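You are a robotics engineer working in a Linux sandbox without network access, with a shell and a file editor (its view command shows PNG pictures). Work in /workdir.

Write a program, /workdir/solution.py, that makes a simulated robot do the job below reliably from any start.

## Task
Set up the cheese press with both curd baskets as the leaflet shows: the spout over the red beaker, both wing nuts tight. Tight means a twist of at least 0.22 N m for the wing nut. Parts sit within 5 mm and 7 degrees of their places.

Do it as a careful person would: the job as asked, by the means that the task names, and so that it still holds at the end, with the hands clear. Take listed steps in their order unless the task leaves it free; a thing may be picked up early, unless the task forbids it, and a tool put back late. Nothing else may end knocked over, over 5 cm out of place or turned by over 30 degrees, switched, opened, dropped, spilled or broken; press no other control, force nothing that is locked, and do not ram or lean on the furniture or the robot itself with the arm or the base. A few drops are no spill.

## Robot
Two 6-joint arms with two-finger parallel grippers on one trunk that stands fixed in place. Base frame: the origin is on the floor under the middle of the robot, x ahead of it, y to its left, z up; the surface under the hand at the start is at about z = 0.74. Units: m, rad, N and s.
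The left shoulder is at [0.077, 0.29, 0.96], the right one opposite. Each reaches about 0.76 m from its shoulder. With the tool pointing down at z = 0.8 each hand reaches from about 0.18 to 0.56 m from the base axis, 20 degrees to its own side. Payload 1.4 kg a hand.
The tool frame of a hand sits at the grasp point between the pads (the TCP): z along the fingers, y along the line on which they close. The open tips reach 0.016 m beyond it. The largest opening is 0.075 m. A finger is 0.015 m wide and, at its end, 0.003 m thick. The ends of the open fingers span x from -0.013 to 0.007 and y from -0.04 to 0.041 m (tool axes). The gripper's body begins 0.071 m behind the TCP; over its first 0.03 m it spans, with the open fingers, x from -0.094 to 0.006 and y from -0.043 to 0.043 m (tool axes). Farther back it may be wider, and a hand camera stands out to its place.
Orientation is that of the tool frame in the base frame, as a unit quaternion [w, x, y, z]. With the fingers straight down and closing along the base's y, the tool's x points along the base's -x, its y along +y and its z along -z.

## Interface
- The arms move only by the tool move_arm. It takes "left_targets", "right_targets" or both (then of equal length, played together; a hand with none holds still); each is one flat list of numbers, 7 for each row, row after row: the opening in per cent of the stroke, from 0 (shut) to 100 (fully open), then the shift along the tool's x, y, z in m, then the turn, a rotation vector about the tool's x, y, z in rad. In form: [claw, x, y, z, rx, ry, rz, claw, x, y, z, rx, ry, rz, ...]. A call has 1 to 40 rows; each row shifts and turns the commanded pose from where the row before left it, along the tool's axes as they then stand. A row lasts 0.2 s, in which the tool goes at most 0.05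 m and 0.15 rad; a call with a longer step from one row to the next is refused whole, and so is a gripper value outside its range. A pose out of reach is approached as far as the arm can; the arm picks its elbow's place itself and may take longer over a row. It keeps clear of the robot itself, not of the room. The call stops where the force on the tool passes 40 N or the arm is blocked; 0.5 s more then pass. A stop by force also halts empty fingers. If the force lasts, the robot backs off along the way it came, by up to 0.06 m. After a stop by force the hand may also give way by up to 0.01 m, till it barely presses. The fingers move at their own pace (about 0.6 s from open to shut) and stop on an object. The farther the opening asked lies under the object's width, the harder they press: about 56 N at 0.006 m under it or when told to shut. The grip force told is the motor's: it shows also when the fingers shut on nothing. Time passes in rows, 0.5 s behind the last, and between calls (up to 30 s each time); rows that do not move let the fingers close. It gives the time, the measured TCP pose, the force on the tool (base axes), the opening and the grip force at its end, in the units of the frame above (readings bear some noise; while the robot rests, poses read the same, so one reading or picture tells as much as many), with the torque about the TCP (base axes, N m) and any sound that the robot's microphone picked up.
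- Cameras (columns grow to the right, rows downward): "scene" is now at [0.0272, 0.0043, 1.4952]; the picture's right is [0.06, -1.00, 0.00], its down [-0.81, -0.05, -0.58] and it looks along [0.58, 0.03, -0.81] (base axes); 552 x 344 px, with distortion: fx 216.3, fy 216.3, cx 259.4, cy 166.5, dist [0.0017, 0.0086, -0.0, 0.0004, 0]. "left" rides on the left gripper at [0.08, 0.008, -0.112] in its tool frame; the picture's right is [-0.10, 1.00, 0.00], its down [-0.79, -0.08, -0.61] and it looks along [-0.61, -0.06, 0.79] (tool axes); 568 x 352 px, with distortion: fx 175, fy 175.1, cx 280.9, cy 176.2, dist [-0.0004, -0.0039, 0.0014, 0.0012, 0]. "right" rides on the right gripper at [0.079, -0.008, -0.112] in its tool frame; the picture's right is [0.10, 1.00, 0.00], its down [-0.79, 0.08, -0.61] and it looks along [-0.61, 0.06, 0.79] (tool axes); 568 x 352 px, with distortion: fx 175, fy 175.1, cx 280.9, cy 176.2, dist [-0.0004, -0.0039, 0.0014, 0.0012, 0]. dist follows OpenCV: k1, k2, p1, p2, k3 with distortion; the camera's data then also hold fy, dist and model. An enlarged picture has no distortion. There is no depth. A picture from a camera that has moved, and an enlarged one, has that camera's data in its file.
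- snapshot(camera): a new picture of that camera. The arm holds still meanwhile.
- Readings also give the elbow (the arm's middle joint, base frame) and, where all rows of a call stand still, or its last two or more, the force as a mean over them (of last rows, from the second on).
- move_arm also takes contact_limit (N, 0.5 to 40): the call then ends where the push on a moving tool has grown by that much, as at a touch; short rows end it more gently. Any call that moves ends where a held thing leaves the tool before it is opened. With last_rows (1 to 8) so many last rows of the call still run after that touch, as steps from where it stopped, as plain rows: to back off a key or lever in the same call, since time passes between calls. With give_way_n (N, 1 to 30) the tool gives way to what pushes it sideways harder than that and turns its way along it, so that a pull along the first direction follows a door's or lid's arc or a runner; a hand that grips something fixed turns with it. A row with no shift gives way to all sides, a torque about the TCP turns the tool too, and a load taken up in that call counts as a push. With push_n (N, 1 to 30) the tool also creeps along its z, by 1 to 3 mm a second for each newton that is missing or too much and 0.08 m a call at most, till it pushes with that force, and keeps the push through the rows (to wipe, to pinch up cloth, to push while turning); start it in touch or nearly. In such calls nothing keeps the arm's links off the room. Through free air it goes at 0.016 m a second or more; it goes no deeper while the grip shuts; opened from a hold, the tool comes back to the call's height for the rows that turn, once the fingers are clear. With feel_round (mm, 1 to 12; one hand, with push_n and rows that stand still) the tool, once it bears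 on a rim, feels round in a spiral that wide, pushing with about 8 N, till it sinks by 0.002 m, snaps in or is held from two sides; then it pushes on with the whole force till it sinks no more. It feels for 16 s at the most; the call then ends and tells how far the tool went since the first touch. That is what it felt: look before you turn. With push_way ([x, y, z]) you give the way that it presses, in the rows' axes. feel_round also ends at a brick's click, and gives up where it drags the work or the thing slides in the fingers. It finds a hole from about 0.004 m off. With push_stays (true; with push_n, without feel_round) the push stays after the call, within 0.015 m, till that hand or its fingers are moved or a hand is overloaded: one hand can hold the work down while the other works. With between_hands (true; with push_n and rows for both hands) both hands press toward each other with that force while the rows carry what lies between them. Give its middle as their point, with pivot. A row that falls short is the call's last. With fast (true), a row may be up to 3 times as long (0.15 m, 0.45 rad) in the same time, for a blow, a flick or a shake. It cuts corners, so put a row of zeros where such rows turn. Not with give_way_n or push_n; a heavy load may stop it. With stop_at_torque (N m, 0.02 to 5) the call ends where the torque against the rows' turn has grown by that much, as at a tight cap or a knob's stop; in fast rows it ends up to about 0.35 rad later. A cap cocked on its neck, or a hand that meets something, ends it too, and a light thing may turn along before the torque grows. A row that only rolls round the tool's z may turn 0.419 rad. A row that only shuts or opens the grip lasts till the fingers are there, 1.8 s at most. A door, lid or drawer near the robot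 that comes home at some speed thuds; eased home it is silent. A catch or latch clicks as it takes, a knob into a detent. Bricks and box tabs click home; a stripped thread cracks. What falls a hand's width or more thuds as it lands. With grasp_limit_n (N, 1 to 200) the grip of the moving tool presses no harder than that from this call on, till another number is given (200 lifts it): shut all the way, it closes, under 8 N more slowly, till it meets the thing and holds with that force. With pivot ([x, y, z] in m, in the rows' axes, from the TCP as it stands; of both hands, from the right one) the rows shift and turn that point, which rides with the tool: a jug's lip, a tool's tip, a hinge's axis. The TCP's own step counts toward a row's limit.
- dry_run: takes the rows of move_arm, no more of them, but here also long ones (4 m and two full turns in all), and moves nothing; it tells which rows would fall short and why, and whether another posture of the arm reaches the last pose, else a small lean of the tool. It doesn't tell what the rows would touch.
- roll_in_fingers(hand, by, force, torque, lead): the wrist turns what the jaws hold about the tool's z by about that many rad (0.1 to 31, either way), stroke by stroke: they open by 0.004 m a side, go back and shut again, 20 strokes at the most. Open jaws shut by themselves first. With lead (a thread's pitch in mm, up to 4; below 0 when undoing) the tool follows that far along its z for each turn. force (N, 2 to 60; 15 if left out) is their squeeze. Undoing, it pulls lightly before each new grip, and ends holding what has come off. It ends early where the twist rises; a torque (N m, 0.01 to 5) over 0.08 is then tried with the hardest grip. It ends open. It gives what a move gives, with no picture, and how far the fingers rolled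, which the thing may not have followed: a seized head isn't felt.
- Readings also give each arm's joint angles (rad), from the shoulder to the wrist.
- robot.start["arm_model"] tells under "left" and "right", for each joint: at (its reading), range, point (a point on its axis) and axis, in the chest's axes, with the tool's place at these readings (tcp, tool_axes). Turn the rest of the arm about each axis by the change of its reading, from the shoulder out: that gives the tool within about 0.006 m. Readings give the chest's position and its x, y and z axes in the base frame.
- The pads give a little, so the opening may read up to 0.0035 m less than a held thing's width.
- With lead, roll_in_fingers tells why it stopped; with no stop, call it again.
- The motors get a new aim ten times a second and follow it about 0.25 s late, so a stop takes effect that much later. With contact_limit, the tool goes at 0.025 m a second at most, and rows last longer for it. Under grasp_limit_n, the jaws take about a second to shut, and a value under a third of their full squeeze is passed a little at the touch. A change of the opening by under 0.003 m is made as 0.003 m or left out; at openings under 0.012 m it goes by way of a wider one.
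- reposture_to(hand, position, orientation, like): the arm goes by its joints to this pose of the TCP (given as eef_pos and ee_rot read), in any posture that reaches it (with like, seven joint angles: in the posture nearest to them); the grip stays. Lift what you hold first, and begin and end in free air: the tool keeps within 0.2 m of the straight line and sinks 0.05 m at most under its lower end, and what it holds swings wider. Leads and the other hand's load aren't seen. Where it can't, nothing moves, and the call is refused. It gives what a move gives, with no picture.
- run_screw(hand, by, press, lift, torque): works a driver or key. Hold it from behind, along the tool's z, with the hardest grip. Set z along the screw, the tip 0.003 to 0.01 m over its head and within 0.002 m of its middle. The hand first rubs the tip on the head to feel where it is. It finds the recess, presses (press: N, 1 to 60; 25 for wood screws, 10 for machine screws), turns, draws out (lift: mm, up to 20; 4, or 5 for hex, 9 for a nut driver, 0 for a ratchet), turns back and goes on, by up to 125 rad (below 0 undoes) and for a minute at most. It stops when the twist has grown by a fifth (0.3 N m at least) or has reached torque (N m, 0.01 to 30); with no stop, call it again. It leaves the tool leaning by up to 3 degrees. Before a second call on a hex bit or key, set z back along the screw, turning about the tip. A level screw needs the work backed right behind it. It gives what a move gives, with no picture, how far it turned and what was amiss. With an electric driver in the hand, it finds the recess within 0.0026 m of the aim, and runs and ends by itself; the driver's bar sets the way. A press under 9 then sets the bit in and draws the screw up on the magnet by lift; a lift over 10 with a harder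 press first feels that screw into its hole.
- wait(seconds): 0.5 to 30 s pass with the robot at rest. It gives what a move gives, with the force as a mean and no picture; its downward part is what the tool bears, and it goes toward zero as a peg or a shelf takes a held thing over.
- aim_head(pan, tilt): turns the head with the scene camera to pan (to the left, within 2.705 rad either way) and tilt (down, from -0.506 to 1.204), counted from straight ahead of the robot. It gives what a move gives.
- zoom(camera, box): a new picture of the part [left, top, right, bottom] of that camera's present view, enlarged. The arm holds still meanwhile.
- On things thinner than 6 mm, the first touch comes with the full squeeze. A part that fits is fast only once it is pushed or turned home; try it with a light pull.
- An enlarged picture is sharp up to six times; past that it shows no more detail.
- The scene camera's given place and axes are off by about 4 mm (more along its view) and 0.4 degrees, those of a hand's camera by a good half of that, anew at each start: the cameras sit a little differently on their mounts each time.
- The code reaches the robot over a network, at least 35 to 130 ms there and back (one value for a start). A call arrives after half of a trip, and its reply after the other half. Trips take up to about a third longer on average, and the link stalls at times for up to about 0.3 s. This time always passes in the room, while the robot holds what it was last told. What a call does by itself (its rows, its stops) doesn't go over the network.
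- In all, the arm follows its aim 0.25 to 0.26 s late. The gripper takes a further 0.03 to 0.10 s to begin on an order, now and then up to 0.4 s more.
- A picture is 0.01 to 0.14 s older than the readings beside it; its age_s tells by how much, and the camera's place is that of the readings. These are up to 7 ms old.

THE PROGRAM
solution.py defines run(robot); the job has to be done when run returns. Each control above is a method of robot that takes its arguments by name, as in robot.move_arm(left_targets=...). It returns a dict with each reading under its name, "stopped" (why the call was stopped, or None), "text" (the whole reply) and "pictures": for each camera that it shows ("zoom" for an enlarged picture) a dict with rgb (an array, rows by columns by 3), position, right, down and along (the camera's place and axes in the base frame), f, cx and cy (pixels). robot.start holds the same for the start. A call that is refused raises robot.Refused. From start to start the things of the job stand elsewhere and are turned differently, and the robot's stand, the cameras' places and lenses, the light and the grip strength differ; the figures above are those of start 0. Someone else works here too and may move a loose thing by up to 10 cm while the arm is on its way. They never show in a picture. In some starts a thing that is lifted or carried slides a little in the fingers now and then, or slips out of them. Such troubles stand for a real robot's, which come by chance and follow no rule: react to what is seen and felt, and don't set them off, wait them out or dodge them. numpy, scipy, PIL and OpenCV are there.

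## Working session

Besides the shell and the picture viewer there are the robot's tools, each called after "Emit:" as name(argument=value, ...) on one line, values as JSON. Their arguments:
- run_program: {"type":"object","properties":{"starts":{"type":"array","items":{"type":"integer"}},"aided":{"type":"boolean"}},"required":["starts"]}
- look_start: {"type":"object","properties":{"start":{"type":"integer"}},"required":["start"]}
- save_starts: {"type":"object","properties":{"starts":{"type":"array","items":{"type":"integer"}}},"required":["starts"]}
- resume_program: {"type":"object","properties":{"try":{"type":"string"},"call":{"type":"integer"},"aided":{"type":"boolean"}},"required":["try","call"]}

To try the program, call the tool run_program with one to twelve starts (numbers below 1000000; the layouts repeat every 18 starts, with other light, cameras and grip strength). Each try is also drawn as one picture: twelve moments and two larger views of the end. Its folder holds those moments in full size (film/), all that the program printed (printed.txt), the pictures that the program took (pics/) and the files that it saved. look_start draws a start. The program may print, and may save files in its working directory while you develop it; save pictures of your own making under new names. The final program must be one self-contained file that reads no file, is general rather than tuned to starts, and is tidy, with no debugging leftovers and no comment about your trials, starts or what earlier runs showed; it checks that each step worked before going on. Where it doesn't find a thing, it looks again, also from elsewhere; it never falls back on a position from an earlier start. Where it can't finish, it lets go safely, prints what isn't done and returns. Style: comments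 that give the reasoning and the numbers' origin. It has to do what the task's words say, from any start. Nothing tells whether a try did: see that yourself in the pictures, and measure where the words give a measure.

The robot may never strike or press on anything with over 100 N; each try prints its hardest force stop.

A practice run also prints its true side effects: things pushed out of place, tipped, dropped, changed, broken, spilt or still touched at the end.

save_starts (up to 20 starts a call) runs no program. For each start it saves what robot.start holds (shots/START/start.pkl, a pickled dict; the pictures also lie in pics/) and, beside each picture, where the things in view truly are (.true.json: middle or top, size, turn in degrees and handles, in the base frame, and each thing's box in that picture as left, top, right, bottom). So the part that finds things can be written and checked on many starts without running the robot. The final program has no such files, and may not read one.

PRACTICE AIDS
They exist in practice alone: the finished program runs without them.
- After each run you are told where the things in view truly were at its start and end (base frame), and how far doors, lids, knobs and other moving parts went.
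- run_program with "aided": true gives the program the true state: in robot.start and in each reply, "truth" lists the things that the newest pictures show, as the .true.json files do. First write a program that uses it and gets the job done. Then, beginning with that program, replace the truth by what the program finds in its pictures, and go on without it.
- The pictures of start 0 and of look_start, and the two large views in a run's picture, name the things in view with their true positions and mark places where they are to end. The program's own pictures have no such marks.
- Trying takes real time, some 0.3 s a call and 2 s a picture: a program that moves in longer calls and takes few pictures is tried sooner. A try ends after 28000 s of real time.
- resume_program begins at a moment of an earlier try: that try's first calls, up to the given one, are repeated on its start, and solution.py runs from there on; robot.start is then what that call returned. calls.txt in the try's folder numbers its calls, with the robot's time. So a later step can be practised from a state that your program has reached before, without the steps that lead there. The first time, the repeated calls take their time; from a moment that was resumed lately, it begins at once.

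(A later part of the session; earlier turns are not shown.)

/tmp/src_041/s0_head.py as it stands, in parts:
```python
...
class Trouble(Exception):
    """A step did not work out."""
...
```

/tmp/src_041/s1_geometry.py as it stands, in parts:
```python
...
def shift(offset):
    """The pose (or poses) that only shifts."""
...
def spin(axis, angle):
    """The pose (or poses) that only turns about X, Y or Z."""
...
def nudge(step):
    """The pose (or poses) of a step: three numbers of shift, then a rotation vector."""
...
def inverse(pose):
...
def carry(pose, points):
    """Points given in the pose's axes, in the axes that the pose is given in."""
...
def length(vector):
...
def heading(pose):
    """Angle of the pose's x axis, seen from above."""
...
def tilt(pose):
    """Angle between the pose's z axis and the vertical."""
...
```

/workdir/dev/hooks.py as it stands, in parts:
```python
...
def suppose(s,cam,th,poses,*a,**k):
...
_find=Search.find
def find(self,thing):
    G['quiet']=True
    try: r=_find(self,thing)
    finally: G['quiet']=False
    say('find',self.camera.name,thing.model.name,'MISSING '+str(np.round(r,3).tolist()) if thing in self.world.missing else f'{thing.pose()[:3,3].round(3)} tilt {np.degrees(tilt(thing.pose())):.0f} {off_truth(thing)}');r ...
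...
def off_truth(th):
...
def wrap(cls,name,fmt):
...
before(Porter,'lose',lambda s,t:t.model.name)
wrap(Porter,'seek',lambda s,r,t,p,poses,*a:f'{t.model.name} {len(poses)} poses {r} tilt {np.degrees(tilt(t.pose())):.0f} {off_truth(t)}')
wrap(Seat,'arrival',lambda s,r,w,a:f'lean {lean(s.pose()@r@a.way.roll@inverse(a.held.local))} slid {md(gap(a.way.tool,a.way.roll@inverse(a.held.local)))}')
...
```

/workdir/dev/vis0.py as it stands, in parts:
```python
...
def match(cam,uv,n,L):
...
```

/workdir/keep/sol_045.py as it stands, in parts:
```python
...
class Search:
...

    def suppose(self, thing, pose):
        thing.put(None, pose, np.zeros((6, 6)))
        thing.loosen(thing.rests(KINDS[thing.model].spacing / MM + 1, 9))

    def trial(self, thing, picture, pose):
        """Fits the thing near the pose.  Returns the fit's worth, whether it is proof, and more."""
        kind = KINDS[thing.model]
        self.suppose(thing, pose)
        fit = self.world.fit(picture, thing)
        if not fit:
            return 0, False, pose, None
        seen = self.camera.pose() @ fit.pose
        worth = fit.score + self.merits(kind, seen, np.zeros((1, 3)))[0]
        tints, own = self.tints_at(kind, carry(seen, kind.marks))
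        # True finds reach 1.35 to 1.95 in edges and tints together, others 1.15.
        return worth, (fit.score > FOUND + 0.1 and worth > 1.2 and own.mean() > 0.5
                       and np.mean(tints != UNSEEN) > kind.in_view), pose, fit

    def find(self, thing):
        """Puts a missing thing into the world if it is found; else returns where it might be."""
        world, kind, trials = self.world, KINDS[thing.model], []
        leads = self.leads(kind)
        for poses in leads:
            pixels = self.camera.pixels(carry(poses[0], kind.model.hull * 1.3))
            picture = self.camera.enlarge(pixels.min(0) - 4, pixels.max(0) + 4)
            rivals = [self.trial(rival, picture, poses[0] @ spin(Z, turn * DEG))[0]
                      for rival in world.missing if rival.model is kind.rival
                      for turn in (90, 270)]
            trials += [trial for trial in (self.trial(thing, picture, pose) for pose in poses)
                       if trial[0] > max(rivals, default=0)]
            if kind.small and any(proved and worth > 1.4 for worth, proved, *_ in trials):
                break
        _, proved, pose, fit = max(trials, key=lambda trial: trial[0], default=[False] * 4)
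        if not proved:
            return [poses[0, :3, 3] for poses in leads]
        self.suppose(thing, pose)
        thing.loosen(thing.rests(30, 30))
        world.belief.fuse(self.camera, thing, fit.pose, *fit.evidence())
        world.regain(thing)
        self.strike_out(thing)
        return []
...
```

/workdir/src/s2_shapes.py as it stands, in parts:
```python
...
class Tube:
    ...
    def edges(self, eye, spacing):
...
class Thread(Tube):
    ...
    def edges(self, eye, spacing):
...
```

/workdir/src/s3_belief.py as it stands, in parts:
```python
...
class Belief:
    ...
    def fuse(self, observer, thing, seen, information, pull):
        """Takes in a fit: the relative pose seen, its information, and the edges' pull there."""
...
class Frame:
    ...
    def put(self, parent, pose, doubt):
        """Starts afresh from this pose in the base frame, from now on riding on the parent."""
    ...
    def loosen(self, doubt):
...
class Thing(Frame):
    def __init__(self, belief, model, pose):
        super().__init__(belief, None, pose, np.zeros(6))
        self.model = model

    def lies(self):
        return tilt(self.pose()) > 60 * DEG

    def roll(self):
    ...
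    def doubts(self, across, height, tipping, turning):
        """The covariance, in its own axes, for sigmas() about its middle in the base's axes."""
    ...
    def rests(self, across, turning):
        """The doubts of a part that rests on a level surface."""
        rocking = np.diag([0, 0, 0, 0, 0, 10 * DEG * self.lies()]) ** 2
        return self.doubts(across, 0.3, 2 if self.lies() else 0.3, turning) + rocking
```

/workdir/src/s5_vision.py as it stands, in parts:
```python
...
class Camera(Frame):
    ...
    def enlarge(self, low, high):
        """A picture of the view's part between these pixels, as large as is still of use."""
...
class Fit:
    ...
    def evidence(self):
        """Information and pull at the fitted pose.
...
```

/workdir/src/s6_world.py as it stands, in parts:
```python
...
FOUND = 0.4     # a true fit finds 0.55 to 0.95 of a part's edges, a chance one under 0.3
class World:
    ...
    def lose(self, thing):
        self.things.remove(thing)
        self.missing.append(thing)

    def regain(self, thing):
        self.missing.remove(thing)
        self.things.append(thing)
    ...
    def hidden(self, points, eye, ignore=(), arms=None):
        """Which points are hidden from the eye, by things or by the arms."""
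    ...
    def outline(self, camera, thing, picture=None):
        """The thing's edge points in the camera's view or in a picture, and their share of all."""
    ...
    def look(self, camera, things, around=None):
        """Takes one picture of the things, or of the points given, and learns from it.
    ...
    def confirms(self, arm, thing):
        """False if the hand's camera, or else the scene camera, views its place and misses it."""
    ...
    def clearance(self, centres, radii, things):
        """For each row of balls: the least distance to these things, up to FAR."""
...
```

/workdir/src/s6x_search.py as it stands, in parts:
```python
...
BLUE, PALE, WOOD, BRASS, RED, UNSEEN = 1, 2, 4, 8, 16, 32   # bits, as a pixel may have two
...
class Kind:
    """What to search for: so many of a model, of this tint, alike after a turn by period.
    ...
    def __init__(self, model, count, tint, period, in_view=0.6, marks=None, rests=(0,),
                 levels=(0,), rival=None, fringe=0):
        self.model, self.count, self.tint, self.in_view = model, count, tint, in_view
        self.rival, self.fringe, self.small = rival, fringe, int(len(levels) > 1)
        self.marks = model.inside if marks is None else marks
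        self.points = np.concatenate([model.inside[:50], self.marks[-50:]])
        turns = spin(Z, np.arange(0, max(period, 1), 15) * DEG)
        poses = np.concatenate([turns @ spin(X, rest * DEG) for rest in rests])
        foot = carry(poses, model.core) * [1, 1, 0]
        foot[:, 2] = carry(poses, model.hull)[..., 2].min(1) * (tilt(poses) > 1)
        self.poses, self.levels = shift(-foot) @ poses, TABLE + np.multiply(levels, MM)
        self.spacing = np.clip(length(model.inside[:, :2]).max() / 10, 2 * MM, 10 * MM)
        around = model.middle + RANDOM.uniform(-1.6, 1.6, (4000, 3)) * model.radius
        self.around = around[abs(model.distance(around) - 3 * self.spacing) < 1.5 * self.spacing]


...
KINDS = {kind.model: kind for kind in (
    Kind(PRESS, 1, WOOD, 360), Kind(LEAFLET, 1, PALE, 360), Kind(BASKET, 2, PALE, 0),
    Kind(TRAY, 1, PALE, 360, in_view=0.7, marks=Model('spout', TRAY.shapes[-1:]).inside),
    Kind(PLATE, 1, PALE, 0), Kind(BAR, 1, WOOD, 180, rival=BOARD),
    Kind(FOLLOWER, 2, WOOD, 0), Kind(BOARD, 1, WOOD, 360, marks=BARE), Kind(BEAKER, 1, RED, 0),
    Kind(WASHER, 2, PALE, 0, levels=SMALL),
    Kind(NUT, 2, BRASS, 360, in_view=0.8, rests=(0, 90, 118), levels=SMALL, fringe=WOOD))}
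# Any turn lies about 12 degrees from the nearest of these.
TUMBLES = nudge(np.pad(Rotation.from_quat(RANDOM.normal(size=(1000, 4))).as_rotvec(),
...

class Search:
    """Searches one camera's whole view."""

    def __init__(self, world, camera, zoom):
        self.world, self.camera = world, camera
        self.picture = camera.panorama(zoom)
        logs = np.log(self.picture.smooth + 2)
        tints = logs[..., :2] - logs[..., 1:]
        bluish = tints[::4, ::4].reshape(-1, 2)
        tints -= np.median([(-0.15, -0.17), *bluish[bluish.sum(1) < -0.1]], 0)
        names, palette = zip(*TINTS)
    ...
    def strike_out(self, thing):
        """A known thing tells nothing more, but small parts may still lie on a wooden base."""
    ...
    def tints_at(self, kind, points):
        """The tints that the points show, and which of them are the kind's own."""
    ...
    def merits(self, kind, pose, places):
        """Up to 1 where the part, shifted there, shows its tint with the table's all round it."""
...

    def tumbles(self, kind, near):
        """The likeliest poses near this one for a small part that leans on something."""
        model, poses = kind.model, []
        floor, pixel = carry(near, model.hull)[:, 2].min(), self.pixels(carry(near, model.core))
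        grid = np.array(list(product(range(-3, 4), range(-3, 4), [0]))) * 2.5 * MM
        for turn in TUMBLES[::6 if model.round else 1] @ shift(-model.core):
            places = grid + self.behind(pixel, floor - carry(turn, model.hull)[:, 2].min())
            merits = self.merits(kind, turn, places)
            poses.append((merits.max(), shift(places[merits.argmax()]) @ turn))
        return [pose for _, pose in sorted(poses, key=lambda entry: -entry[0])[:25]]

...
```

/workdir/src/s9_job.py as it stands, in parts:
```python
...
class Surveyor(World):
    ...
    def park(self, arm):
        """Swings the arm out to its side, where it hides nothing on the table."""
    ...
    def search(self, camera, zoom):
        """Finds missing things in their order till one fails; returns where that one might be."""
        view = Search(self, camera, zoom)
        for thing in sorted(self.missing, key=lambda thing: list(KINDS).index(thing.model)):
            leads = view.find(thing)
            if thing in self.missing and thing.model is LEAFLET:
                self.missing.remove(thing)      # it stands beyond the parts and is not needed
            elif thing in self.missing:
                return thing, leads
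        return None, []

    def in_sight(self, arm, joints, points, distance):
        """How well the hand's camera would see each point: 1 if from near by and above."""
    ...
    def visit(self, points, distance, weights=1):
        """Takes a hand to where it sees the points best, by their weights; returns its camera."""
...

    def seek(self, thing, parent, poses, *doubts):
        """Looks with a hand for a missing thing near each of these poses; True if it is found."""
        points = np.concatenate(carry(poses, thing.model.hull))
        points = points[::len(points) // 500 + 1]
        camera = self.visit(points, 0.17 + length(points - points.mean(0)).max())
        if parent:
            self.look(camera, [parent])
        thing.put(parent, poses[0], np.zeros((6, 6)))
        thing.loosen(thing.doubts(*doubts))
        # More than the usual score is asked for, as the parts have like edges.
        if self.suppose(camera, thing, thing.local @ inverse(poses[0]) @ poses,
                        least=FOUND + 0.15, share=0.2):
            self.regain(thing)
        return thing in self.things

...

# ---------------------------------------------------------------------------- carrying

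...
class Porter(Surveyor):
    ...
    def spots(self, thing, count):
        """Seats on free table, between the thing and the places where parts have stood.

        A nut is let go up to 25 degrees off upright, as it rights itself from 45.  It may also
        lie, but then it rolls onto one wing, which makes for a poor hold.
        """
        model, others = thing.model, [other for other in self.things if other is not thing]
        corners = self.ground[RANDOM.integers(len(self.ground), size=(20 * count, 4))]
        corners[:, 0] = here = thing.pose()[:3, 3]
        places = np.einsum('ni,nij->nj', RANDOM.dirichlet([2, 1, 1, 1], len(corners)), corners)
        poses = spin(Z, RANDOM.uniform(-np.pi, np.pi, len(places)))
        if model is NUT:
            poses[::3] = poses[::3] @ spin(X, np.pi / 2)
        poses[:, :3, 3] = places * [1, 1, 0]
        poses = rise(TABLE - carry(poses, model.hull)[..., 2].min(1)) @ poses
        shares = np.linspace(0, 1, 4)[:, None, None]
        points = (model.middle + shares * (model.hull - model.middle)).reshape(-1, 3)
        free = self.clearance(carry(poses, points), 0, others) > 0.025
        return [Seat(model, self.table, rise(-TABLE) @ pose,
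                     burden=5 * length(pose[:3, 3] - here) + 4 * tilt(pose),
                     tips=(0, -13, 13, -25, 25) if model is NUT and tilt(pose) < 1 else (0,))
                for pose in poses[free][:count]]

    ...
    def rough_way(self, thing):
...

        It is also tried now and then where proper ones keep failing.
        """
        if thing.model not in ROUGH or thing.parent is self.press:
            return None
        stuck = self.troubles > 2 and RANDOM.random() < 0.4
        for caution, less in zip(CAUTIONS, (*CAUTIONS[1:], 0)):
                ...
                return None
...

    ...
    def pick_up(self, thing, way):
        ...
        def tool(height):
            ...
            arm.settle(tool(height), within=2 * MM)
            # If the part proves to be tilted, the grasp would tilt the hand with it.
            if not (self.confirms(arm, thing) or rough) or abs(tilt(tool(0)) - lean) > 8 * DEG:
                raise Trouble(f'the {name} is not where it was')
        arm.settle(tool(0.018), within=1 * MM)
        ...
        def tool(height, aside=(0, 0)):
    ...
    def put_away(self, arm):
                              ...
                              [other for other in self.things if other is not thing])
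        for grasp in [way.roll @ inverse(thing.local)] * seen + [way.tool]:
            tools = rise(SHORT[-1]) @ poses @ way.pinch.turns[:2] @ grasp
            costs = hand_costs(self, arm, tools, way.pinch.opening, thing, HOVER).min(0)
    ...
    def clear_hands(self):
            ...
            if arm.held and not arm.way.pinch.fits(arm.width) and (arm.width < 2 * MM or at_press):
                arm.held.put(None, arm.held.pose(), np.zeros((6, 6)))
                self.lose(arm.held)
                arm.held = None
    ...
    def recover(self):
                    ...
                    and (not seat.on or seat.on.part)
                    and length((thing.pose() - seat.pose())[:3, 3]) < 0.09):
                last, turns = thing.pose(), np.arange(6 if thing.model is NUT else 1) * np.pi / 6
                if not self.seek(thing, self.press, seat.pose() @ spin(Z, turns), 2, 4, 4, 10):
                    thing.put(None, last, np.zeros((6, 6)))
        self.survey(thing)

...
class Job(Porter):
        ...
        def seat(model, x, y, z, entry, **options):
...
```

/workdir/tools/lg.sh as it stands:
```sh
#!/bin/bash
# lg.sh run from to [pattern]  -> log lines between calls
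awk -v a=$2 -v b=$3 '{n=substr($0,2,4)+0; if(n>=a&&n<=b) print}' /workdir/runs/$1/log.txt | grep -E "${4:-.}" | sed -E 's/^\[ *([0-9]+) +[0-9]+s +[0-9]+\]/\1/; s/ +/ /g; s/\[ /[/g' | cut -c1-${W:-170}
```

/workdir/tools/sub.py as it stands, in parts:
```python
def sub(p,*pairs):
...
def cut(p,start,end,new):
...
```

```bash
cd /workdir && W=150 tools/lg.sh 046_start103 130 200 | cut -c1-150 | head -42; echo; W=150 tools/lg.sh 046_start105 443 480 | cut -c1-150| head -24
```

```text
130 grip right 0.0 -> 0.0 41.9N
130 DROPPED drip plate [0.557 -0.039 0.948]
130 >> recover 
130 >> clear_hands 
130 >> lose drip plate
131 grip right 18.0 -> 18.1 0.1N
133 travel right to [0.091 -0.591 1.064] q [-1.49 -0.01 -0.09 -0.3 -0. -0.01]
134 fit scene press n=317 sc=0.76 d=[0.2 0.1 -0.2] [0. 0. 0.] chi=0.7 sig=[0.5 0.2 0.6]
135 fit scene basket n=263 sc=0.86 d=[-0.3 -0.2 0.3] [0. -0. 0.] chi=0.9 sig=[0.7 0.3 0.8]
136 fit scene basket n=313 sc=0.80 d=[-0.5 -0.3 0.6] [0. -0. 0.] chi=1.7 sig=[0.4 0.3 0.7]
137 fit scene tray n=324 sc=0.81 d=[-0.3 0.1 0.6] [-0. -0.1 0. ] chi=1.0 sig=[0.2 0.3 0.7]
138 fit scene bar n=254 sc=0.94 d=[0.3 -0.6 -0.7] [-0.2 -0. 0. ] chi=1.4 sig=[0.6 0.6 0.9]
139 fit scene follower n=176 sc=0.87 d=[-0.2 -0.1 0.5] [0.1 -0.1 0. ] chi=1.4 sig=[0.4 0.4 0.8]
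140 fit scene follower n=151 sc=0.84 d=[-0.1 -0.1 0.2] [0. -0. 0.] chi=0.3 sig=[0.7 0.5 0.8]
141 fit scene parts board n=299 sc=0.93 d=[-0.1 0. 0.1] [0.3 -0. -0. ] chi=1.0 sig=[0.3 0.5 0.7]
142 fit scene beaker n=134 sc=0.93 d=[-0. 0. 0.2] [-0. -0. -0.] chi=0.4 sig=[0.3 0.2 0.7]
143 fit scene washer n=42 sc=0.98 d=[-0. -0. 0.] [-0. -0. -0.] chi=0.2 sig=[0.5 0.3 0.7]
144 fit scene washer n=42 sc=0.90 d=[-0. 0. 0.] [-0. -0. -0.] chi=0.0 sig=[0.5 0.3 0.7]
145 fit scene wing nut n=95 sc=0.83 d=[-0. 0. 0.] [0. 0.1 -0. ] chi=0.2 sig=[0.2 0.8 0.4]
146 fit scene wing nut n=76 sc=0.80 d=[-0. 0. -0.] [-0.1 0. -0. ] chi=0.3 sig=[0.5 0.8 0.6]
146 >> survey 
159 find scene drip plate MISSING [[0.562, -0.062, 0.74], [0.82, 0.202, 0.74], [0.226, -0.321, 0.74], [0.287, -0.705, 0.74]]
159 >> trace 
160 travel right to [0.255 -0.733 0.881] q [-1.18 0.62 -0.17 -0.75 0.3 1.49]
161 seek drip plate 57 poses False tilt 0 | est-true [-341.3 -656.5 -5.5] true [0.556, -0.067, 0.758] tilt 13 yaw 169.0
162 travel right to [0.256 -0.611 0.888] q [-0.82 0.76 -0.32 -0.19 -0.23 1.08]
165 seek drip plate 57 poses False tilt 0 | est-true [-341.3 -656.5 -5.5] true [0.556, -0.067, 0.758] tilt 13 yaw 169.0
165 >> peek drip plate
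166 travel right to [0.232 -0.297 0.846] q [0.32 0.02 0.86 -0.76 -0.14 0.72]
174 find right drip plate MISSING [[0.782, -0.128, 0.74], [0.87, -0.134, 0.74], [0.765, -0.002, 0.74], [0.963, -0.068, 0.74]]
175 travel right to [0.217 -0.058 0.894] q [1.1 0.06 0.52 -0.67 0.12 1.4 ]
183 find right drip plate MISSING [[0.314, 0.735, 0.74], [0.215, 0.4, 0.74], [0.193, -0.172, 0.74], [0.215, 0.493, 0.74]]
184 travel right to [0.23 -0.491 0.884] q [-0.77 0.26 0.37 -0.54 -0. 0.65]
192 find right drip plate MISSING [[0.556, -0.057, 0.74], [1.057, 0.251, 0.74], [1.068, 0.185, 0.74], [0.776, 0.185, 0.74]]
193 travel right to [0.088 -0.591 1.064] q [-1.5 0. -0.1 -0.3 0. 0. ]
194 travel left to [0.271 0.633 0.893] q [1.1 0.48 0. -0.46 0. 1.7 ]

443 grip left 0.0 -> 0.0 45.2N
443 DROPPED basket [0.403 0.229 0.959]
443 >> recover 
443 >> clear_hands 
443 >> lose basket
444 grip left 18.0 -> 17.9 0.0N
446 travel left to [0.104 0.592 1.061] q [1.5 0.01 -0.11 -0.29 -0. -0.01]
447 fit scene press n=385 sc=0.70 d=[-0. -0. 0.] [0. -0. -0.] chi=0.4 sig=[0.1 0.1 0.2]
448 fit scene basket n=261 sc=0.88 d=[-0. -0.1 0.1] [0. 0. 0.] chi=0.4 sig=[0.3 0.2 0.5]
449 fit scene tray n=314 sc=0.82 d=[-0.1 0. 0.2] [-0. -0. 0.] chi=0.5 sig=[0.1 0.2 0.4]
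450 fit scene bar n=290 sc=0.92 d=[0.2 -0.1 -0.1] [-0.1 -0.1 -0. ] chi=0.7 sig=[0.1 0.3 0.4]
451 fit scene follower n=155 sc=0.84 d=[-0.1 -0.3 0.3] [0. -0. 0.] chi=0.8 sig=[0.2 0.4 0.6]
452 fit scene follower n=141 sc=0.81 d=[-0.1 -0.1 0.2] [0. -0. 0.] chi=0.5 sig=[0.4 0.5 0.6]
453 fit scene parts board n=254 sc=0.91 d=[-0. 0.1 0. ] [0.1 0. 0. ] chi=0.8 sig=[0.2 0.2 0.5]
454 fit scene washer n=44 sc=0.98 d=[-0. -0. 0.] [-0. -0. -0.] chi=0.1 sig=[0.3 0.1 0.5]
455 fit scene washer n=42 sc=0.95 d=[-0. 0. 0.] [0. -0. -0.] chi=0.1 sig=[0.3 0.1 0.5]
456 fit scene wing nut n=91 sc=0.67 d=[-0. 0. 0.] [0.1 -0. -0. ] chi=0.2 sig=[0.2 0.5 0.1]
457 fit scene wing nut n=75 sc=0.74 d=[-0. 0. 0.] [-0. 0. -0.] chi=0.1 sig=[0.1 0.5 0.3]
457 >> survey 
467 find scene basket MISSING [[0.585, 0.015, 0.74]]
467 >> trace 
468 travel right to [0.465 -0.04 0.859] q [0.48 0.88 -0.54 -0.41 -0. -1.34]
469 fit right basket n=230 sc=0.51 d=[-18.5 -11.9 -7.2] [1.2 -4.7 -1.2] chi=3.3 sig=[8.4 8.6 4.3]
469 fit right basket n=231 sc=0.51 d=[-18.5 -29.9 -9.7] [-2.8 -4.7 -1.1] chi=4.6 sig=[8.4 8.6 4.3]
```

```bash
cd /workdir && W=175 tools/lg.sh 046_start100 330 440 'DROPPED|find|seek|TROUBLE' | head -8; echo;  W=175 tools/lg.sh 046_start100 1000 1180 'DROPPED|find|seek|TROUBLE|>> move|grip|lower' | head -24; echo; W=175 tools/lg.sh 046_start100 80 172 'DROPPED|find|seek|TROUBLE|>> move|grip|lower|moved' | head -14
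```

```text
334 DROPPED wing nut [0.261 -0.056 0.795]
359 find scene wing nut MISSING [[0.268, -0.084, 0.74]]
372 find right wing nut MISSING [[0.283, -0.082, 0.748]]
380 find left wing nut MISSING [[0.229, 0.156, 0.775], [0.164, 0.102, 0.74]]
389 find right wing nut MISSING [[0.261, -0.082, 0.748]]
395 find right wing nut MISSING [[0.27, -0.065, 0.74]]
402 find right wing nut MISSING [[0.258, -0.089, 0.74], [-0.477, 1.21, 0.753]]
408 find left wing nut MISSING []

1000 grip right 44.0 -> 44.5 0.0N
1002 grip right 0.0 -> 0.0 44.6N
1002 DROPPED washer [0.352 -0.21 0.785]
1003 grip right 36.0 -> 36.1 0.0N
1012 fit scene follower n=176 sc=0.89 d=[-0.1 -0.1 0.3] [0. -0. 0.] chi=0.7 sig=[0.2 0.3 0.5]
1013 fit scene follower n=159 sc=0.84 d=[0. 0. -0.] [0. 0. 0.] chi=0.2 sig=[0.3 0.3 0.5]
1031 find scene washer MISSING [[0.356, -0.212, 0.74], [0.476, 0.208, 0.74], [0.374, -0.022, 0.74], [0.468, -0.026, 0.74], [0.37, 0.164, 0.74]]
1045 find right washer MISSING [[0.386, 0.428, 0.74], [0.384, 0.4, 0.74], [0.392, -0.028, 0.762], [0.354, -0.21, 0.74], [0.38, 0.372, 0.74], [0.378, 0.344, 0.74], [0.356, 0.17
1059 find left washer MISSING [[0.524, 0.008, 0.74], [0.496, 0.546, 0.74], [0.636, -0.038, 0.74], [0.618, 0.228, 0.74], [0.466, 0.584, 0.74], [0.626, 0.11, 0.74], [0.622, 0.18
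1072 find left washer [0.61 -0.005 0.749] tilt 155 | est-true [111.2 155.3 -9.3] true [0.498, -0.16, 0.757] tilt 0 yaw -84.0
1076 seek washer 1 poses True tilt 140 | est-true [125. 160.9 -1.8] true [0.498, -0.16, 0.757] tilt 0 yaw -84.0
1077 >> move washer [0.624 0.001 0.756] left pinch 2R cost 2.4 lean 45 tilt 140 roll 10 to AWAY
1096 lower left above -2.0 miss [0.3 -2. 2. ] F [-2.9, 2.0, 2.4]
1097 grip left 0.0 -> 0.0 45.1N
1097 !! TROUBLE the fingers missed the washer @ pick_up:347 < move:320
1098 grip left 38.0 -> 38.0 0.1N
1107 fit scene follower n=176 sc=0.89 d=[-0.1 -0.1 0.2] [0. -0. 0.] chi=0.6 sig=[0.2 0.3 0.5]
1108 fit scene follower n=159 sc=0.85 d=[0. 0. -0.] [0. 0. 0.] chi=0.2 sig=[0.3 0.3 0.5]
1126 find scene washer MISSING [[0.356, -0.212, 0.74], [0.474, 0.21, 0.74], [0.47, -0.028, 0.74], [0.368, 0.162, 0.74], [0.374, -0.022, 0.74]]
1139 find left washer [0.613 -0.015 0.747] tilt 40 | est-true [115.4 145.2 -9.4] true [0.498, -0.16, 0.757] tilt 0 yaw -84.0
1146 seek washer 1 poses False tilt 40 | est-true [115.4 145.2 -9.4] true [0.498, -0.16, 0.757] tilt 0 yaw -84.0
1166 find left washer [0.443 -0.463 0.745] tilt 26 | est-true [-8.6 -298. -11.3] true [0.452, -0.165, 0.757] tilt 0 yaw -84.0
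1171 seek washer 1 poses False tilt 26 | est-true [-8.6 -298. -11.3] true [0.452, -0.165, 0.757] tilt 0 yaw -84.0

90 find scene tray MISSING [[0.561, -0.067, 0.74], [0.259, -0.156, 0.74]]
98 find right tray [0.235 -0.144 0.74 ] tilt 0 | est-true [-3.7 -7.6 0.4] true [0.229, -0.134, 0.749] tilt 0 yaw -105.0
99 find right drip plate MISSING [[0.49, 0.653, 0.74]]
103 seek tray 1 poses True tilt 1 | est-true [-5.6 -8.6 1.4] true [0.229, -0.134, 0.749] tilt 0 yaw -105.0
114 find scene drip plate [0.535 -0.053 0.74 ] tilt 0 | est-true [-1.1 -5.8 0.5] true [0.536, -0.047, 0.752] tilt 0 yaw -83.0
116 find scene bar [0.404 -0.445 0.74 ] tilt 0 | est-true [-0.2 -6.1 -0. ] true [0.404, -0.439, 0.749] tilt 0 yaw 138.0
119 find scene follower [0.288 0.452 0.74 ] tilt 0 | est-true [-0.3 -5.2 0.1] true [0.288, 0.457, 0.756] tilt 0 yaw -136.0
121 find scene follower [0.525 0.458 0.74 ] tilt 0 | est-true [-1.2 -6.1 -0. ] true [0.526, 0.464, 0.756] tilt 0 yaw 173.0
122 find scene parts board [0.426 -0.173 0.74 ] tilt 0 
123 find scene beaker [0.505 0.126 0.74 ] tilt 0 | est-true [-0.5 -5.8 0. ] true [0.506, 0.132, 0.756] tilt 0 yaw -121.0
124 find scene washer [0.451 -0.17 0.756] tilt 0 | est-true [-0.7 -5.5 0. ] true [0.452, -0.165, 0.757] tilt 0 yaw -84.0
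125 find scene washer [0.498 -0.165 0.756] tilt 0 | est-true [0.1 -5.2 -0. ] true [0.498, -0.16, 0.757] tilt 0 yaw -84.0
126 find scene wing nut [0.427 -0.309 0.748] tilt 90 | est-true [-0.5 -6.4 0.4] true [0.431, -0.292, 0.748] tilt 90 yaw 162.0
127 find scene wing nut MISSING [[0.197, 0.121, 0.748]]
```

```bash
cd /workdir && grep -h -A16 ">> move.*AWAY" runs/046_start{96,98,100,104}/log.txt | grep -E "AWAY|grip|TROUBLE|lower" | cut -c18-135 | head -50
```

```text
] >> move washer [ 0.394 -0.251  0.74 ] left pinch 7R cost 16.3 lean 45 tilt 0 roll 0 to AWAY
] lower left above 7.5 miss [-0.2  1.6 -7.5] F [-5.6, 7.0, 4.1]
] grip left 0.0 -> 21.1 31.6N
] lower left above 12.2 miss [ -3.5   4.4 -12.2] F [-2.1, 0.5, 3.3]
] >> move wing nut [ 0.346 -0.311  0.748] right pinch 4R cost 1.5 lean 10 tilt 91 roll 16 to AWAY
] lower right above 0.7 miss [-0.7  0.6 -0.7] F [-1.8, 0.7, 7.3]
] grip right 0.0 -> 42.7 31.4N
] lower right above 6.3 miss [-0.5 -0.1 -6.3] F [0.4, 1.9, 7.9]
] grip right 58.0 -> 58.3 0.4N
] >> move washer [ 0.379 -0.247  0.748] right pinch 6R cost 8.2 lean 0 tilt 151 roll 21 to AWAY
] lower right above 0.0 miss [ 0.3 -0.  -0. ] F [0.1, 0.3, 1.0]
] grip right 0.0 -> 21.6 32.5N
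] lower right above 8.1 miss [ 0.2  0.3 -8.1] F [-0.9, -1.1, 3.6]
] grip right 38.0 -> 38.5 0.0N
] >> move wing nut [ 0.274 -0.077  0.747] left pinch 6R cost 10.5 lean 20 tilt 85 roll -0 to AWAY
] lower left above 1.4 miss [ 0.   0.1 -1.4] F [-0.7, 1.9, 4.9]
] grip left 0.0 -> 42.9 30.2N
] lower left above 3.3 miss [-0.6  0.7 -3.3] F [-1.8, 1.3, 10.0]
] grip left 58.0 -> 57.9 0.0N
] >> move washer [ 0.41  -0.146  0.74 ] right pinch 7R cost 13.0 lean 30 tilt 0 roll 0 to AWAY
] lower right above -0.3 miss [ 0.2 -1.5  0.3] F [-3.2, -0.9, 3.2]
] grip right 0.0 -> 21.3 34.0N
] lower right above 6.1 miss [-1.5  0.1 -6.1] F [-2.0, -0.2, 8.8]
] >> move wing nut [0.168 0.112 0.75 ] left pinch 7R cost 14.5 lean -10 tilt 90 roll 1 to AWAY
] lower left above 2.2 miss [-0.3  0.9 -2.2] F [-0.1, 2.3, 9.1]
] grip left 0.0 -> 12.5 31.2N
] lower left above 5.0 miss [-1.6  0.4 -5. ] F [-3.0, -0.8, 6.2]
] grip left 58.0 -> 57.8 0.1N
] >> move washer [0.624 0.001 0.756] left pinch 2R cost 2.4 lean 45 tilt 140 roll 10 to AWAY
] lower left above -2.0 miss [ 0.3 -2.   2. ] F [-2.9, 2.0, 2.4]
] grip left 0.0 -> 0.0 45.1N
] !! TROUBLE the fingers missed the washer @ pick_up:347 < move:320
] grip left 38.0 -> 38.0 0.1N
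] >> move wing nut [ 0.265 -0.153  0.749] left pinch 7R cost 5.8 lean 10 tilt 90 roll -16 to AWAY
] lower left above 3.3 miss [ 0.   0.5 -3.3] F [2.4, -5.4, 1.8]
] grip left 0.0 -> 13.4 33.7N
] lower left above 7.0 miss [-0.4  1.1 -7. ] F [-1.6, 1.5, 3.9]
] grip left 58.0 -> 57.7 0.0N
] >> move washer [ 0.257 -0.084  0.74 ] right pinch 7R cost 13.2 lean 40 tilt 0 roll 0 to AWAY
] lower right above 2.9 miss [-1.4 -1.4 -2.9] F [-5.5, -6.2, 12.5]
] grip right 0.0 -> 0.0 23.7N
] !! TROUBLE the fingers missed the washer @ pick_up:347 < move:320
] grip right 38.0 -> 37.8 0.1N
```

```bash
cd /workdir && rm -f view/*; ls runs/046_start100/pics | grep -E "^(372|389|395|402|359)_.*png"; python tools/mont.py view/a.png 3 0.6 runs/046_start100/pics/{359,372,389,395,401}_zoom.png runs/046_start100/pics/1031_zoom.png
```

```text
389_zoom.png
395_zoom.pngTraceback (most recent call last):
  File "/workdir/tools/mont.py", line 14, in <module>
    mont(sys.argv[4:],sys.argv[1],int(sys.argv[2]),float(sys.argv[3]))
    ~~~~^^^^^^^^^^^^^^^^^^^^^^^^^^^^^^^^^^^^^^^^^^^^^^^^^^^^^^^^^^^^^^
  File "/workdir/tools/mont.py", line 4, in mont
    ims=[Image.open(f).convert('RGB') for f in files]
         ~~~~~~~~~~^^^
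    fp = builtins.open(filename, "rb")
FileNotFoundError: [Errno 2] No such file or directory: 'runs/046_start100/pics/359_zoom.png'
```

View /workdir/view/a.png

```text
The path /workdir/view/a.png does not exist. Please provide a valid path.
```

```bash
cd /workdir && ls runs/046_start100/pics | grep png | sed 's/_zoom.png//' | sort -n | awk '$1>345 && $1<410' | tr '\n' ' '; ls runs/046_start100/pics | wc -l; sed -n '350,375p' runs/046_start100/calls.txt | tr '\n' ';'
```

```text
346_scene.png 349 351 363 373 374 375 376 377 379 380 381 382 383 384 385 386 387 388 389 390 391 392 393 394 395 397 399 401 403 405 406 407 408 1250
350 377.5 s zoom;351 377.6 s zoom;352 377.7 s zoom;353 377.8 s zoom;354 377.9 s zoom;355 378.0 s zoom;356 378.1 s zoom;357 378.2 s zoom;358 378.3 s zoom;359 380.7 s zoom;360 389.8 s move_arm;361 389.9 s zoom;362 391.0 s wait;363 391.1 s zoom;364 392.2 s wait;365 392.3 s zoom;366 393.4 s wait;367 393.4 s zoom;368 394.6 s wait;369 394.6 s zoom;370 394.7 s zoom;371 394.8 s zoom;372 396.3 s zoom;373 407.4 s move_arm;374 410.6 s move_arm;375 410.7 s zoom;
```

```bash
cd /workdir && cat > tools/pics.py <<'E'
"""pics.py RUN first last -> picture files of those calls (by order of zoom/snapshot calls)"""
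import sys,glob
d='/workdir/runs/'+sys.argv[1]
calls=[int(l.split()[0]) for l in open(d+'/calls.txt') if l.split()[-1] in('zoom','snapshot')]
fs=[f for f in sorted(glob.glob(d+'/pics/*.png'),key=lambda f:int(f.split('/')[-1].split('_')[0])) if not f.split('/')[-1].startswith('000')]
m=dict(zip(calls,fs));print(len(calls),len(fs),file=sys.stderr)
print(*[m[int(a)] for a in sys.argv[2:]])
E
rm -f view/*; F=$(python tools/pics.py 046_start100 359 372 389 395 402 1031); echo $F; python tools/mont.py view/a.png 3 0.6 $F
```

```text
/workdir/runs/046_start100/pics/395_zoom.png /workdir/runs/046_start100/pics/408_zoom.png /workdir/runs/046_start100/pics/427_zoom.png /workdir/runs/046_start100/pics/434_zoom.png /workdir/runs/046_start100/pics/441_zoom.png /workdir/runs/046_start100/pics/1084_zoom.png622 622
```

View /workdir/view/a.png

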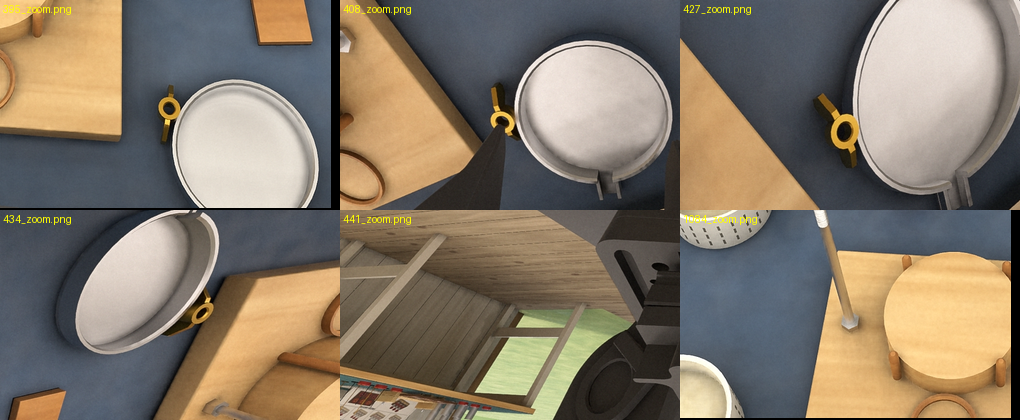

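```bash
cd /workdir && cat > /tmp/e.py <<'E'
import sys;sys.path.insert(0,'/workdir/tools')
from sub import *
sub('s3_belief.py',
("""        self.model = model

""","""        self.model = model
        self.last = None    # where it was when it was last lost
        self.vague = False  # only its place is known, not how it lies

"""),
("""        rocking = np.diag([0, 0, 0, 0, 0, 10 * DEG * self.lies()]) ** 2
""","""        rocking = np.diag([0, 0, 0, 0, 0, 10 * DEG * (self.lies() and not self.model.round)]) ** 2
"""))
sub('s6_world.py',
("""        self.missing.append(thing)

""","""        self.missing.append(thing)
        thing.last, thing.vague = thing.pose(), False

"""))
cut('s6x_search.py',"# Any turn lies about 12","\n\nclass Search",'''# After a fall, these two may lie on their sides, from where their usual grasps can right them.
TOPPLED = {model: Kind(model, 0, KINDS[model].tint, 360, rests=(0, 90), levels=(0, PLINTH))
           for model in (BEAKER, BASKET)}
''')
sub('s6x_search.py',
("poses = np.concatenate([turns @ spin(X, rest * DEG) for rest in rests])",
"""poses = np.concatenate([turns[:1 if model.round and not rest else None]
                                @ spin(X, rest * DEG) for rest in rests])"""))
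cut('s6x_search.py',"    def tumbles(self",None,'''    def suppose(self, thing, pose):
        thing.put(None, pose, np.zeros((6, 6)))
        thing.loosen(thing.rests(KINDS[thing.model].spacing / MM + 1, 9))

    def trial(self, thing, kind, picture, pose):
        """Fits the thing near the pose.  Returns the fit's worth, whether it is proof, and more."""
        self.suppose(thing, pose)
        fit = self.world.fit(picture, thing)
        if not fit:
            return 0, False, pose, None
        seen = self.camera.pose() @ fit.pose
        worth = fit.score + self.merits(kind, seen, np.zeros((1, 3)))[0]
        tints, own = self.tints_at(kind, carry(seen, kind.marks))
        # True finds reach 1.35 to 1.95 in edges and tints together, others 1.15.
        return worth, (fit.score > FOUND + 0.1 and worth > 1.2 and own.mean() > 0.5
                       and np.mean(tints != UNSEEN) > kind.in_view), pose, fit

    def find(self, thing, kind):
        """Puts a missing thing into the world if it is found; else returns where it might be."""
        world, trials = self.world, []
        leads = self.leads(kind)
        for poses in leads:
            pixels = self.camera.pixels(carry(poses[0], kind.model.hull * 1.3))
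            picture = self.camera.enlarge(pixels.min(0) - 4, pixels.max(0) + 4)
            rivals = [self.trial(rival, KINDS[kind.rival], picture, poses[0] @ spin(Z, turn))[0]
                      for rival in world.missing if rival.model is kind.rival
                      for turn in (90 * DEG, 270 * DEG)]
            trials += [trial for trial in (self.trial(thing, kind, picture, pose) for pose in poses)
                       if trial[0] > max(rivals, default=0)]
            if kind.small and any(proved and worth > 1.4 for worth, proved, *_ in trials):
                break
        _, proved, pose, fit = max(trials, key=lambda trial: trial[0], default=[False] * 4)
        if not proved:
            return [carry(poses[0], kind.model.core) for poses in leads]
        self.suppose(thing, pose)
        thing.loosen(thing.rests(30, 30))
        world.belief.fuse(self.camera, thing, fit.pose, *fit.evidence())
        world.regain(thing)
        self.strike_out(thing)
        return []
''')
sub('s9_job.py',
("""            leads = view.find(thing)
""","""            leads = view.find(thing, KINDS[thing.model])
            if thing in self.missing and thing.last is not None and thing.model in TOPPLED:
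                leads += view.find(thing, TOPPLED[thing.model])
"""),
("""        for grasp in [way.roll @ inverse(thing.local)] * seen + [way.tool]:
""","""        for grasp in (way.roll @ inverse(thing.local) if seen else way.tool, way.tool):
"""),
("""        free = self.clearance(carry(poses, points), 0, others) > 0.025
""","""        free = self.clearance(carry(poses, points), 0, others) > 0.025
        free &= places[:, 0] > 0.21     # the table ends under the shoulder plate's edge
"""),
("""        It is also tried now and then where proper ones keep failing.
""","""        It also serves for a part whose pose is not known, or where proper ones keep failing.
"""),
("stuck = self.troubles > 2 and RANDOM.random() < 0.4","stuck = thing.vague or self.troubles > 2 and RANDOM.random() < 0.4"),
("""            # If the part proves to be tilted, the grasp would tilt the hand with it.
            if not (self.confirms(arm, thing) or rough) or abs(tilt(tool(0)) - lean) > 8 * DEG:
""","""            there = thing.vague or self.confirms(arm, thing) or rough
            # If the part proves to be tilted, the grasp would tilt the hand with it.
            if not there or abs(tilt(tool(0)) - lean) > 8 * DEG:
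"""),
("""                last, turns = thing.pose(), np.arange(6 if thing.model is NUT else 1) * np.pi / 6
                if not self.seek(thing, self.press, seat.pose() @ spin(Z, turns), 2, 4, 4, 10):
                    thing.put(None, last, np.zeros((6, 6)))
""","""                turns = np.arange(6 if thing.model is NUT else 1) * np.pi / 6
                self.seek(thing, self.press, seat.pose() @ spin(Z, turns), 2, 4, 4, 10)
"""),
("length((thing.pose() - seat.pose())[:3, 3]) < 0.09","length((thing.last - seat.pose())[:3, 3]) < 0.09"),
("""                arm.held.put(None, arm.held.pose(), np.zeros((6, 6)))
""",""),
)
cut('s9_job.py',"    def seek(self","# ---------------------------------------------------------------------------- carrying",'''    def match(self, camera, thing, parent, poses, *doubts):
        """Looks for a missing thing near each of these poses; True if it is found."""
        if parent:
            self.look(camera, [parent])
        thing.put(parent, poses[0], np.zeros((6, 6)))
        thing.loosen(thing.doubts(*doubts))
        # More than the usual score is asked for, as the parts have like edges.
        if self.suppose(camera, thing, thing.local @ inverse(poses[0]) @ poses,
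                        least=FOUND + 0.15, share=0.2):
            self.regain(thing)
        return thing in self.things

    def seek(self, thing, parent, poses, *doubts):
        """The same with a hand, which is first brought near."""
        points = np.concatenate(carry(poses, thing.model.hull))
        points = points[::len(points) // 500 + 1]
        camera = self.visit(points, 0.17 + length(points - points.mean(0)).max())
        return self.match(camera, thing, parent, poses, *doubts)

    def make_sure(self, thing):
        """A second look at a thing that has just been found, from near by."""
        if thing in self.things:
            last = thing.last
            self.lose(thing)
            thing.last = last
            self.seek(thing, None, thing.pose()[None], 6, 3, 3, 6)
        return thing in self.things

    def locate(self, thing, sights):
        """Places a small part where three lines of sight to its tint meet, however it lies."""
        eyes, leads = np.swapaxes(sights, 0, 1)
        rays = (leads - eyes) / length(leads - eyes)[:, None]
        places = np.concatenate(leads + np.multiply.outer(np.arange(-30, 31) * MM, rays))
        misses = length(np.cross(places[:, None] - eyes, rays))
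        votes = np.exp(-(misses / (8 * MM)) ** 2).sum(1)
        votes *= self.clearance(places[:, None], 0, self.things) > 2 * MM
        if votes.max() > 2.5:
            foot = places[votes.argmax()] - thing.model.core
            thing.put(None, shift(foot.clip([-1, -1, TABLE], None)), np.zeros((6, 6)))
            self.regain(thing)
            thing.vague = True

    def peek(self, thing, leads):
        """Looks for the thing with the hands, first where the scene camera does not see."""
        grid = np.stack(np.meshgrid(np.arange(0.13, 0.75, 0.025), np.arange(-0.6, 0.75, 0.025),
                                    TABLE + 5 * MM), -1).reshape(-1, 3)
        grid = grid[self.clearance(grid[:, None], 0, self.things[1:]) > 0.01]
        chances = 0.02 + self.hidden(grid, self.scene.pose()[:3, 3])
        sights = [(self.scene.pose()[:3, 3], lead) for lead in leads[:3]]
        for view in range(10):
            weights = chances * (1 + 10 * sum(length(grid - lead) < 0.09 for lead in leads))
            camera = self.visit(grid, 0.3, weights)
            chances *= 1 - 0.9 * (self.in_sight(camera.arm, camera.arm.joints, grid, 0.3) > 0.6)
            missed = list(self.missing)
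            fresh = self.search(camera, 2)[1][:3]
            leads, sights = leads + fresh[:1], sights + [(camera.pose()[:3, 3], at) for at in fresh]
            for found in missed:
                self.make_sure(found)
            if thing in self.missing and thing.model is NUT and view > 2 and sights:
                self.locate(thing, sights)
            if thing in self.things:
                return
        raise Trouble(f'a {thing.model.name} is not found')

    def landings(self, thing):
        """Poses in which a part may rest on others, if it fell from where it was last.

        At each place it takes the tilt that brings its middle lowest.
        """
        model, last, cell = thing.model, thing.last, 4 * MM
        across, levels = np.arange(-50, 51) * cell, TABLE + np.arange(0, 0.21, 3 * MM)
        grid = np.stack(np.meshgrid(across, across, 0, indexing='ij'), -1) + [*last[:2, 3], 0]
        tops = np.max([level * (self.clearance(grid + [0, 0, level], 0, self.things[1:]) < cell / 2)
                       for level in levels], 0).clip(TABLE)
        tilts = [(0, 0, 0, a, b, 0) for a, b in product(np.arange(-28, 29, 4) * DEG, repeat=2)]
        turns = nudge(tilts) @ spin(Z, heading(last))
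        points, poses = carry(turns, np.concatenate([model.solid, model.hull])), []
        for place in np.array(list(product(range(-4, 5), repeat=2))) * 0.018:
            if length(place) < 0.075:
                cells = np.rint((points[..., :2] + place) / cell).astype(int) + 50
                heights = (tops[cells[..., 0], cells[..., 1]] - points[..., 2]).max(1)
                best = np.argmin(heights + turns[:, 2, :3] @ model.middle)
                poses.append(shift([*last[:2, 3] + place, heights[best]]) @ turns[best])
        return np.array(poses)

    def trace(self, thing):
        """Looks round where a large part was last, as it may lie askew or on another."""
        guess = thing, None, self.landings(thing), 8, 4, 5, 15
        self.match(self.scene, *guess)
        return self.make_sure(thing) or any(self.seek(*guess) and self.make_sure(thing)
                                            for _ in range(2))

    def survey(self, fallen=None):
        """Finds all that is missing; the part that was handled last may have fallen."""
        while self.missing:
            for arm in self.arms:
                self.park(arm)
            thing, leads = self.search(self.scene, 3)
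            if thing and thing.last is not None:
                thing.put(None, thing.last, np.zeros((6, 6)))
                thing.loosen(thing.rests(3, 5))
                if thing is not fallen and self.outline(self.scene, thing)[1] < 0.5:
                    self.regain(thing)      # it was not seen because another part lies on it
                elif not KINDS[thing.model].small:
                    self.trace(thing)
            if thing in self.missing:
                self.peek(thing, leads)


''')
sub('dev/hooks.py',("def find(self,thing):","def find(self,thing,kind):"),("r=_find(self,thing)","r=_find(self,thing,kind)"),
("wrap(Porter,'seek',lambda s,r,t,p,poses,*a:f'{t.model.name}","wrap(Porter,'locate',lambda s,r,t,si:f'{len(si)} sights {t in s.things} {t.pose()[:3,3].round(3)} {off_truth(t)}')\nwrap(Porter,'match',lambda s,r,c,t,p,poses,*a:f'{c.name} {t.model.name}"))
E
python /tmp/e.py && grep -n "\.find(\|\.trial\b" dev/t17.py dev/t47.py dev/t48.py | cut -c1-120; for s in 97 99 101 103 105 107; do grep -E "DROPPED" runs/046_start$s/log.txt | sed "s/^\[ *\([0-9]*\).*DROPPED/$s \1/" | tr '\n' ';'; echo; done
```

```text
dev/t17.py:4:_t=Search.trial
dev/t17.py:9:Search.trial=trial
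dev/t17.py:13:        s.trials=[];m=th.model;t1=time.time();left=s.find(th);T=[true_pose(t)[1] for t in r.d['truth'] if 
dev/t47.py:16:  _t=Search.trial
dev/t47.py:21:  Search.trial=trial
dev/t47.py:24:    for th in list(w.missing)[:-2]: s.find(th)
dev/t47.py:27:        s.trials=[];t0=time.time();left=s.find(th);b=max(s.trials,key=lambda t:t[0],default=None)
dev/t48.py:16:  _t=Search.trial
dev/t48.py:21:  Search.trial=trial
dev/t48.py:24:    for th in list(w.missing)[:-2]: s.find(th)
dev/t48.py:28:        s.trials=[];t0=time.time();left=s.find(th);b=max(s.trials,key=lambda t:t[0],default=None)
97 100 drip plate [ 0.562 -0.086  1.033];97 202 basket [0.487 0.054 0.883];97 397 follower [0.483 0.375 0.888];97 513 beaker [0.434 0.063 0.836];97 637 follower [0.493 0.062 0.993];97 754 tray [0.512 0.021 0.863];97 854 basket [0.504 0.119 1.089];
99 185 follower [0.405 0.189 0.896];99 300 follower [0.473 0.223 0.9  ];99 412 beaker [0.337 0.246 0.824];99 517 tray [0.375 0.053 0.937];99 656 drip plate [ 0.345 -0.043  0.95 ];99 773 bar [0.433 0.022 1.03 ];99 850 basket [0.428 0.147 0.873];99 981 basket [0.354 0.175 0.897];
101 98 follower [0.4   0.46  0.963];101 225 bar [ 0.545 -0.133  0.872];101 312 drip plate [ 0.471 -0.045  0.94 ];101 400 basket [0.405 0.19  1.009];101 481 beaker [0.326 0.194 0.817];101 640 tray [0.398 0.134 1.006];101 797 basket [0.502 0.173 0.882];101 918 follower [0.516 0.354 0.986];
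103 130 drip plate [ 0.557 -0.039  0.948];103 298 follower [0.472 0.358 0.833];103 382 beaker [ 0.354 -0.106  0.811];103 463 basket [0.668 0.239 0.878];103 565 tray [ 0.518 -0.104  0.882];103 697 basket [0.495 0.212 0.869];103 790 bar [ 0.501 -0.463  0.809];103 884 follower [0.661 0.395 0.833];
105 123 beaker [0.349 0.366 0.912];105 246 drip plate [0.585 0.011 0.954];105 443 basket [0.403 0.229 0.959];105 566 tray [0.361 0.003 0.93 ];105 689 follower [0.419 0.403 0.95 ];105 799 bar [ 0.425 -0.213  0.801];
107 120 basket [0.281 0.338 0.923];107 201 basket [0.431 0.374 0.924];107 287 drip plate [0.416 0.148 0.994];107 381 follower [0.357 0.492 0.877];107 573 beaker [0.285 0.186 0.874];107 667 bar [ 0.496 -0.075  0.894];
```

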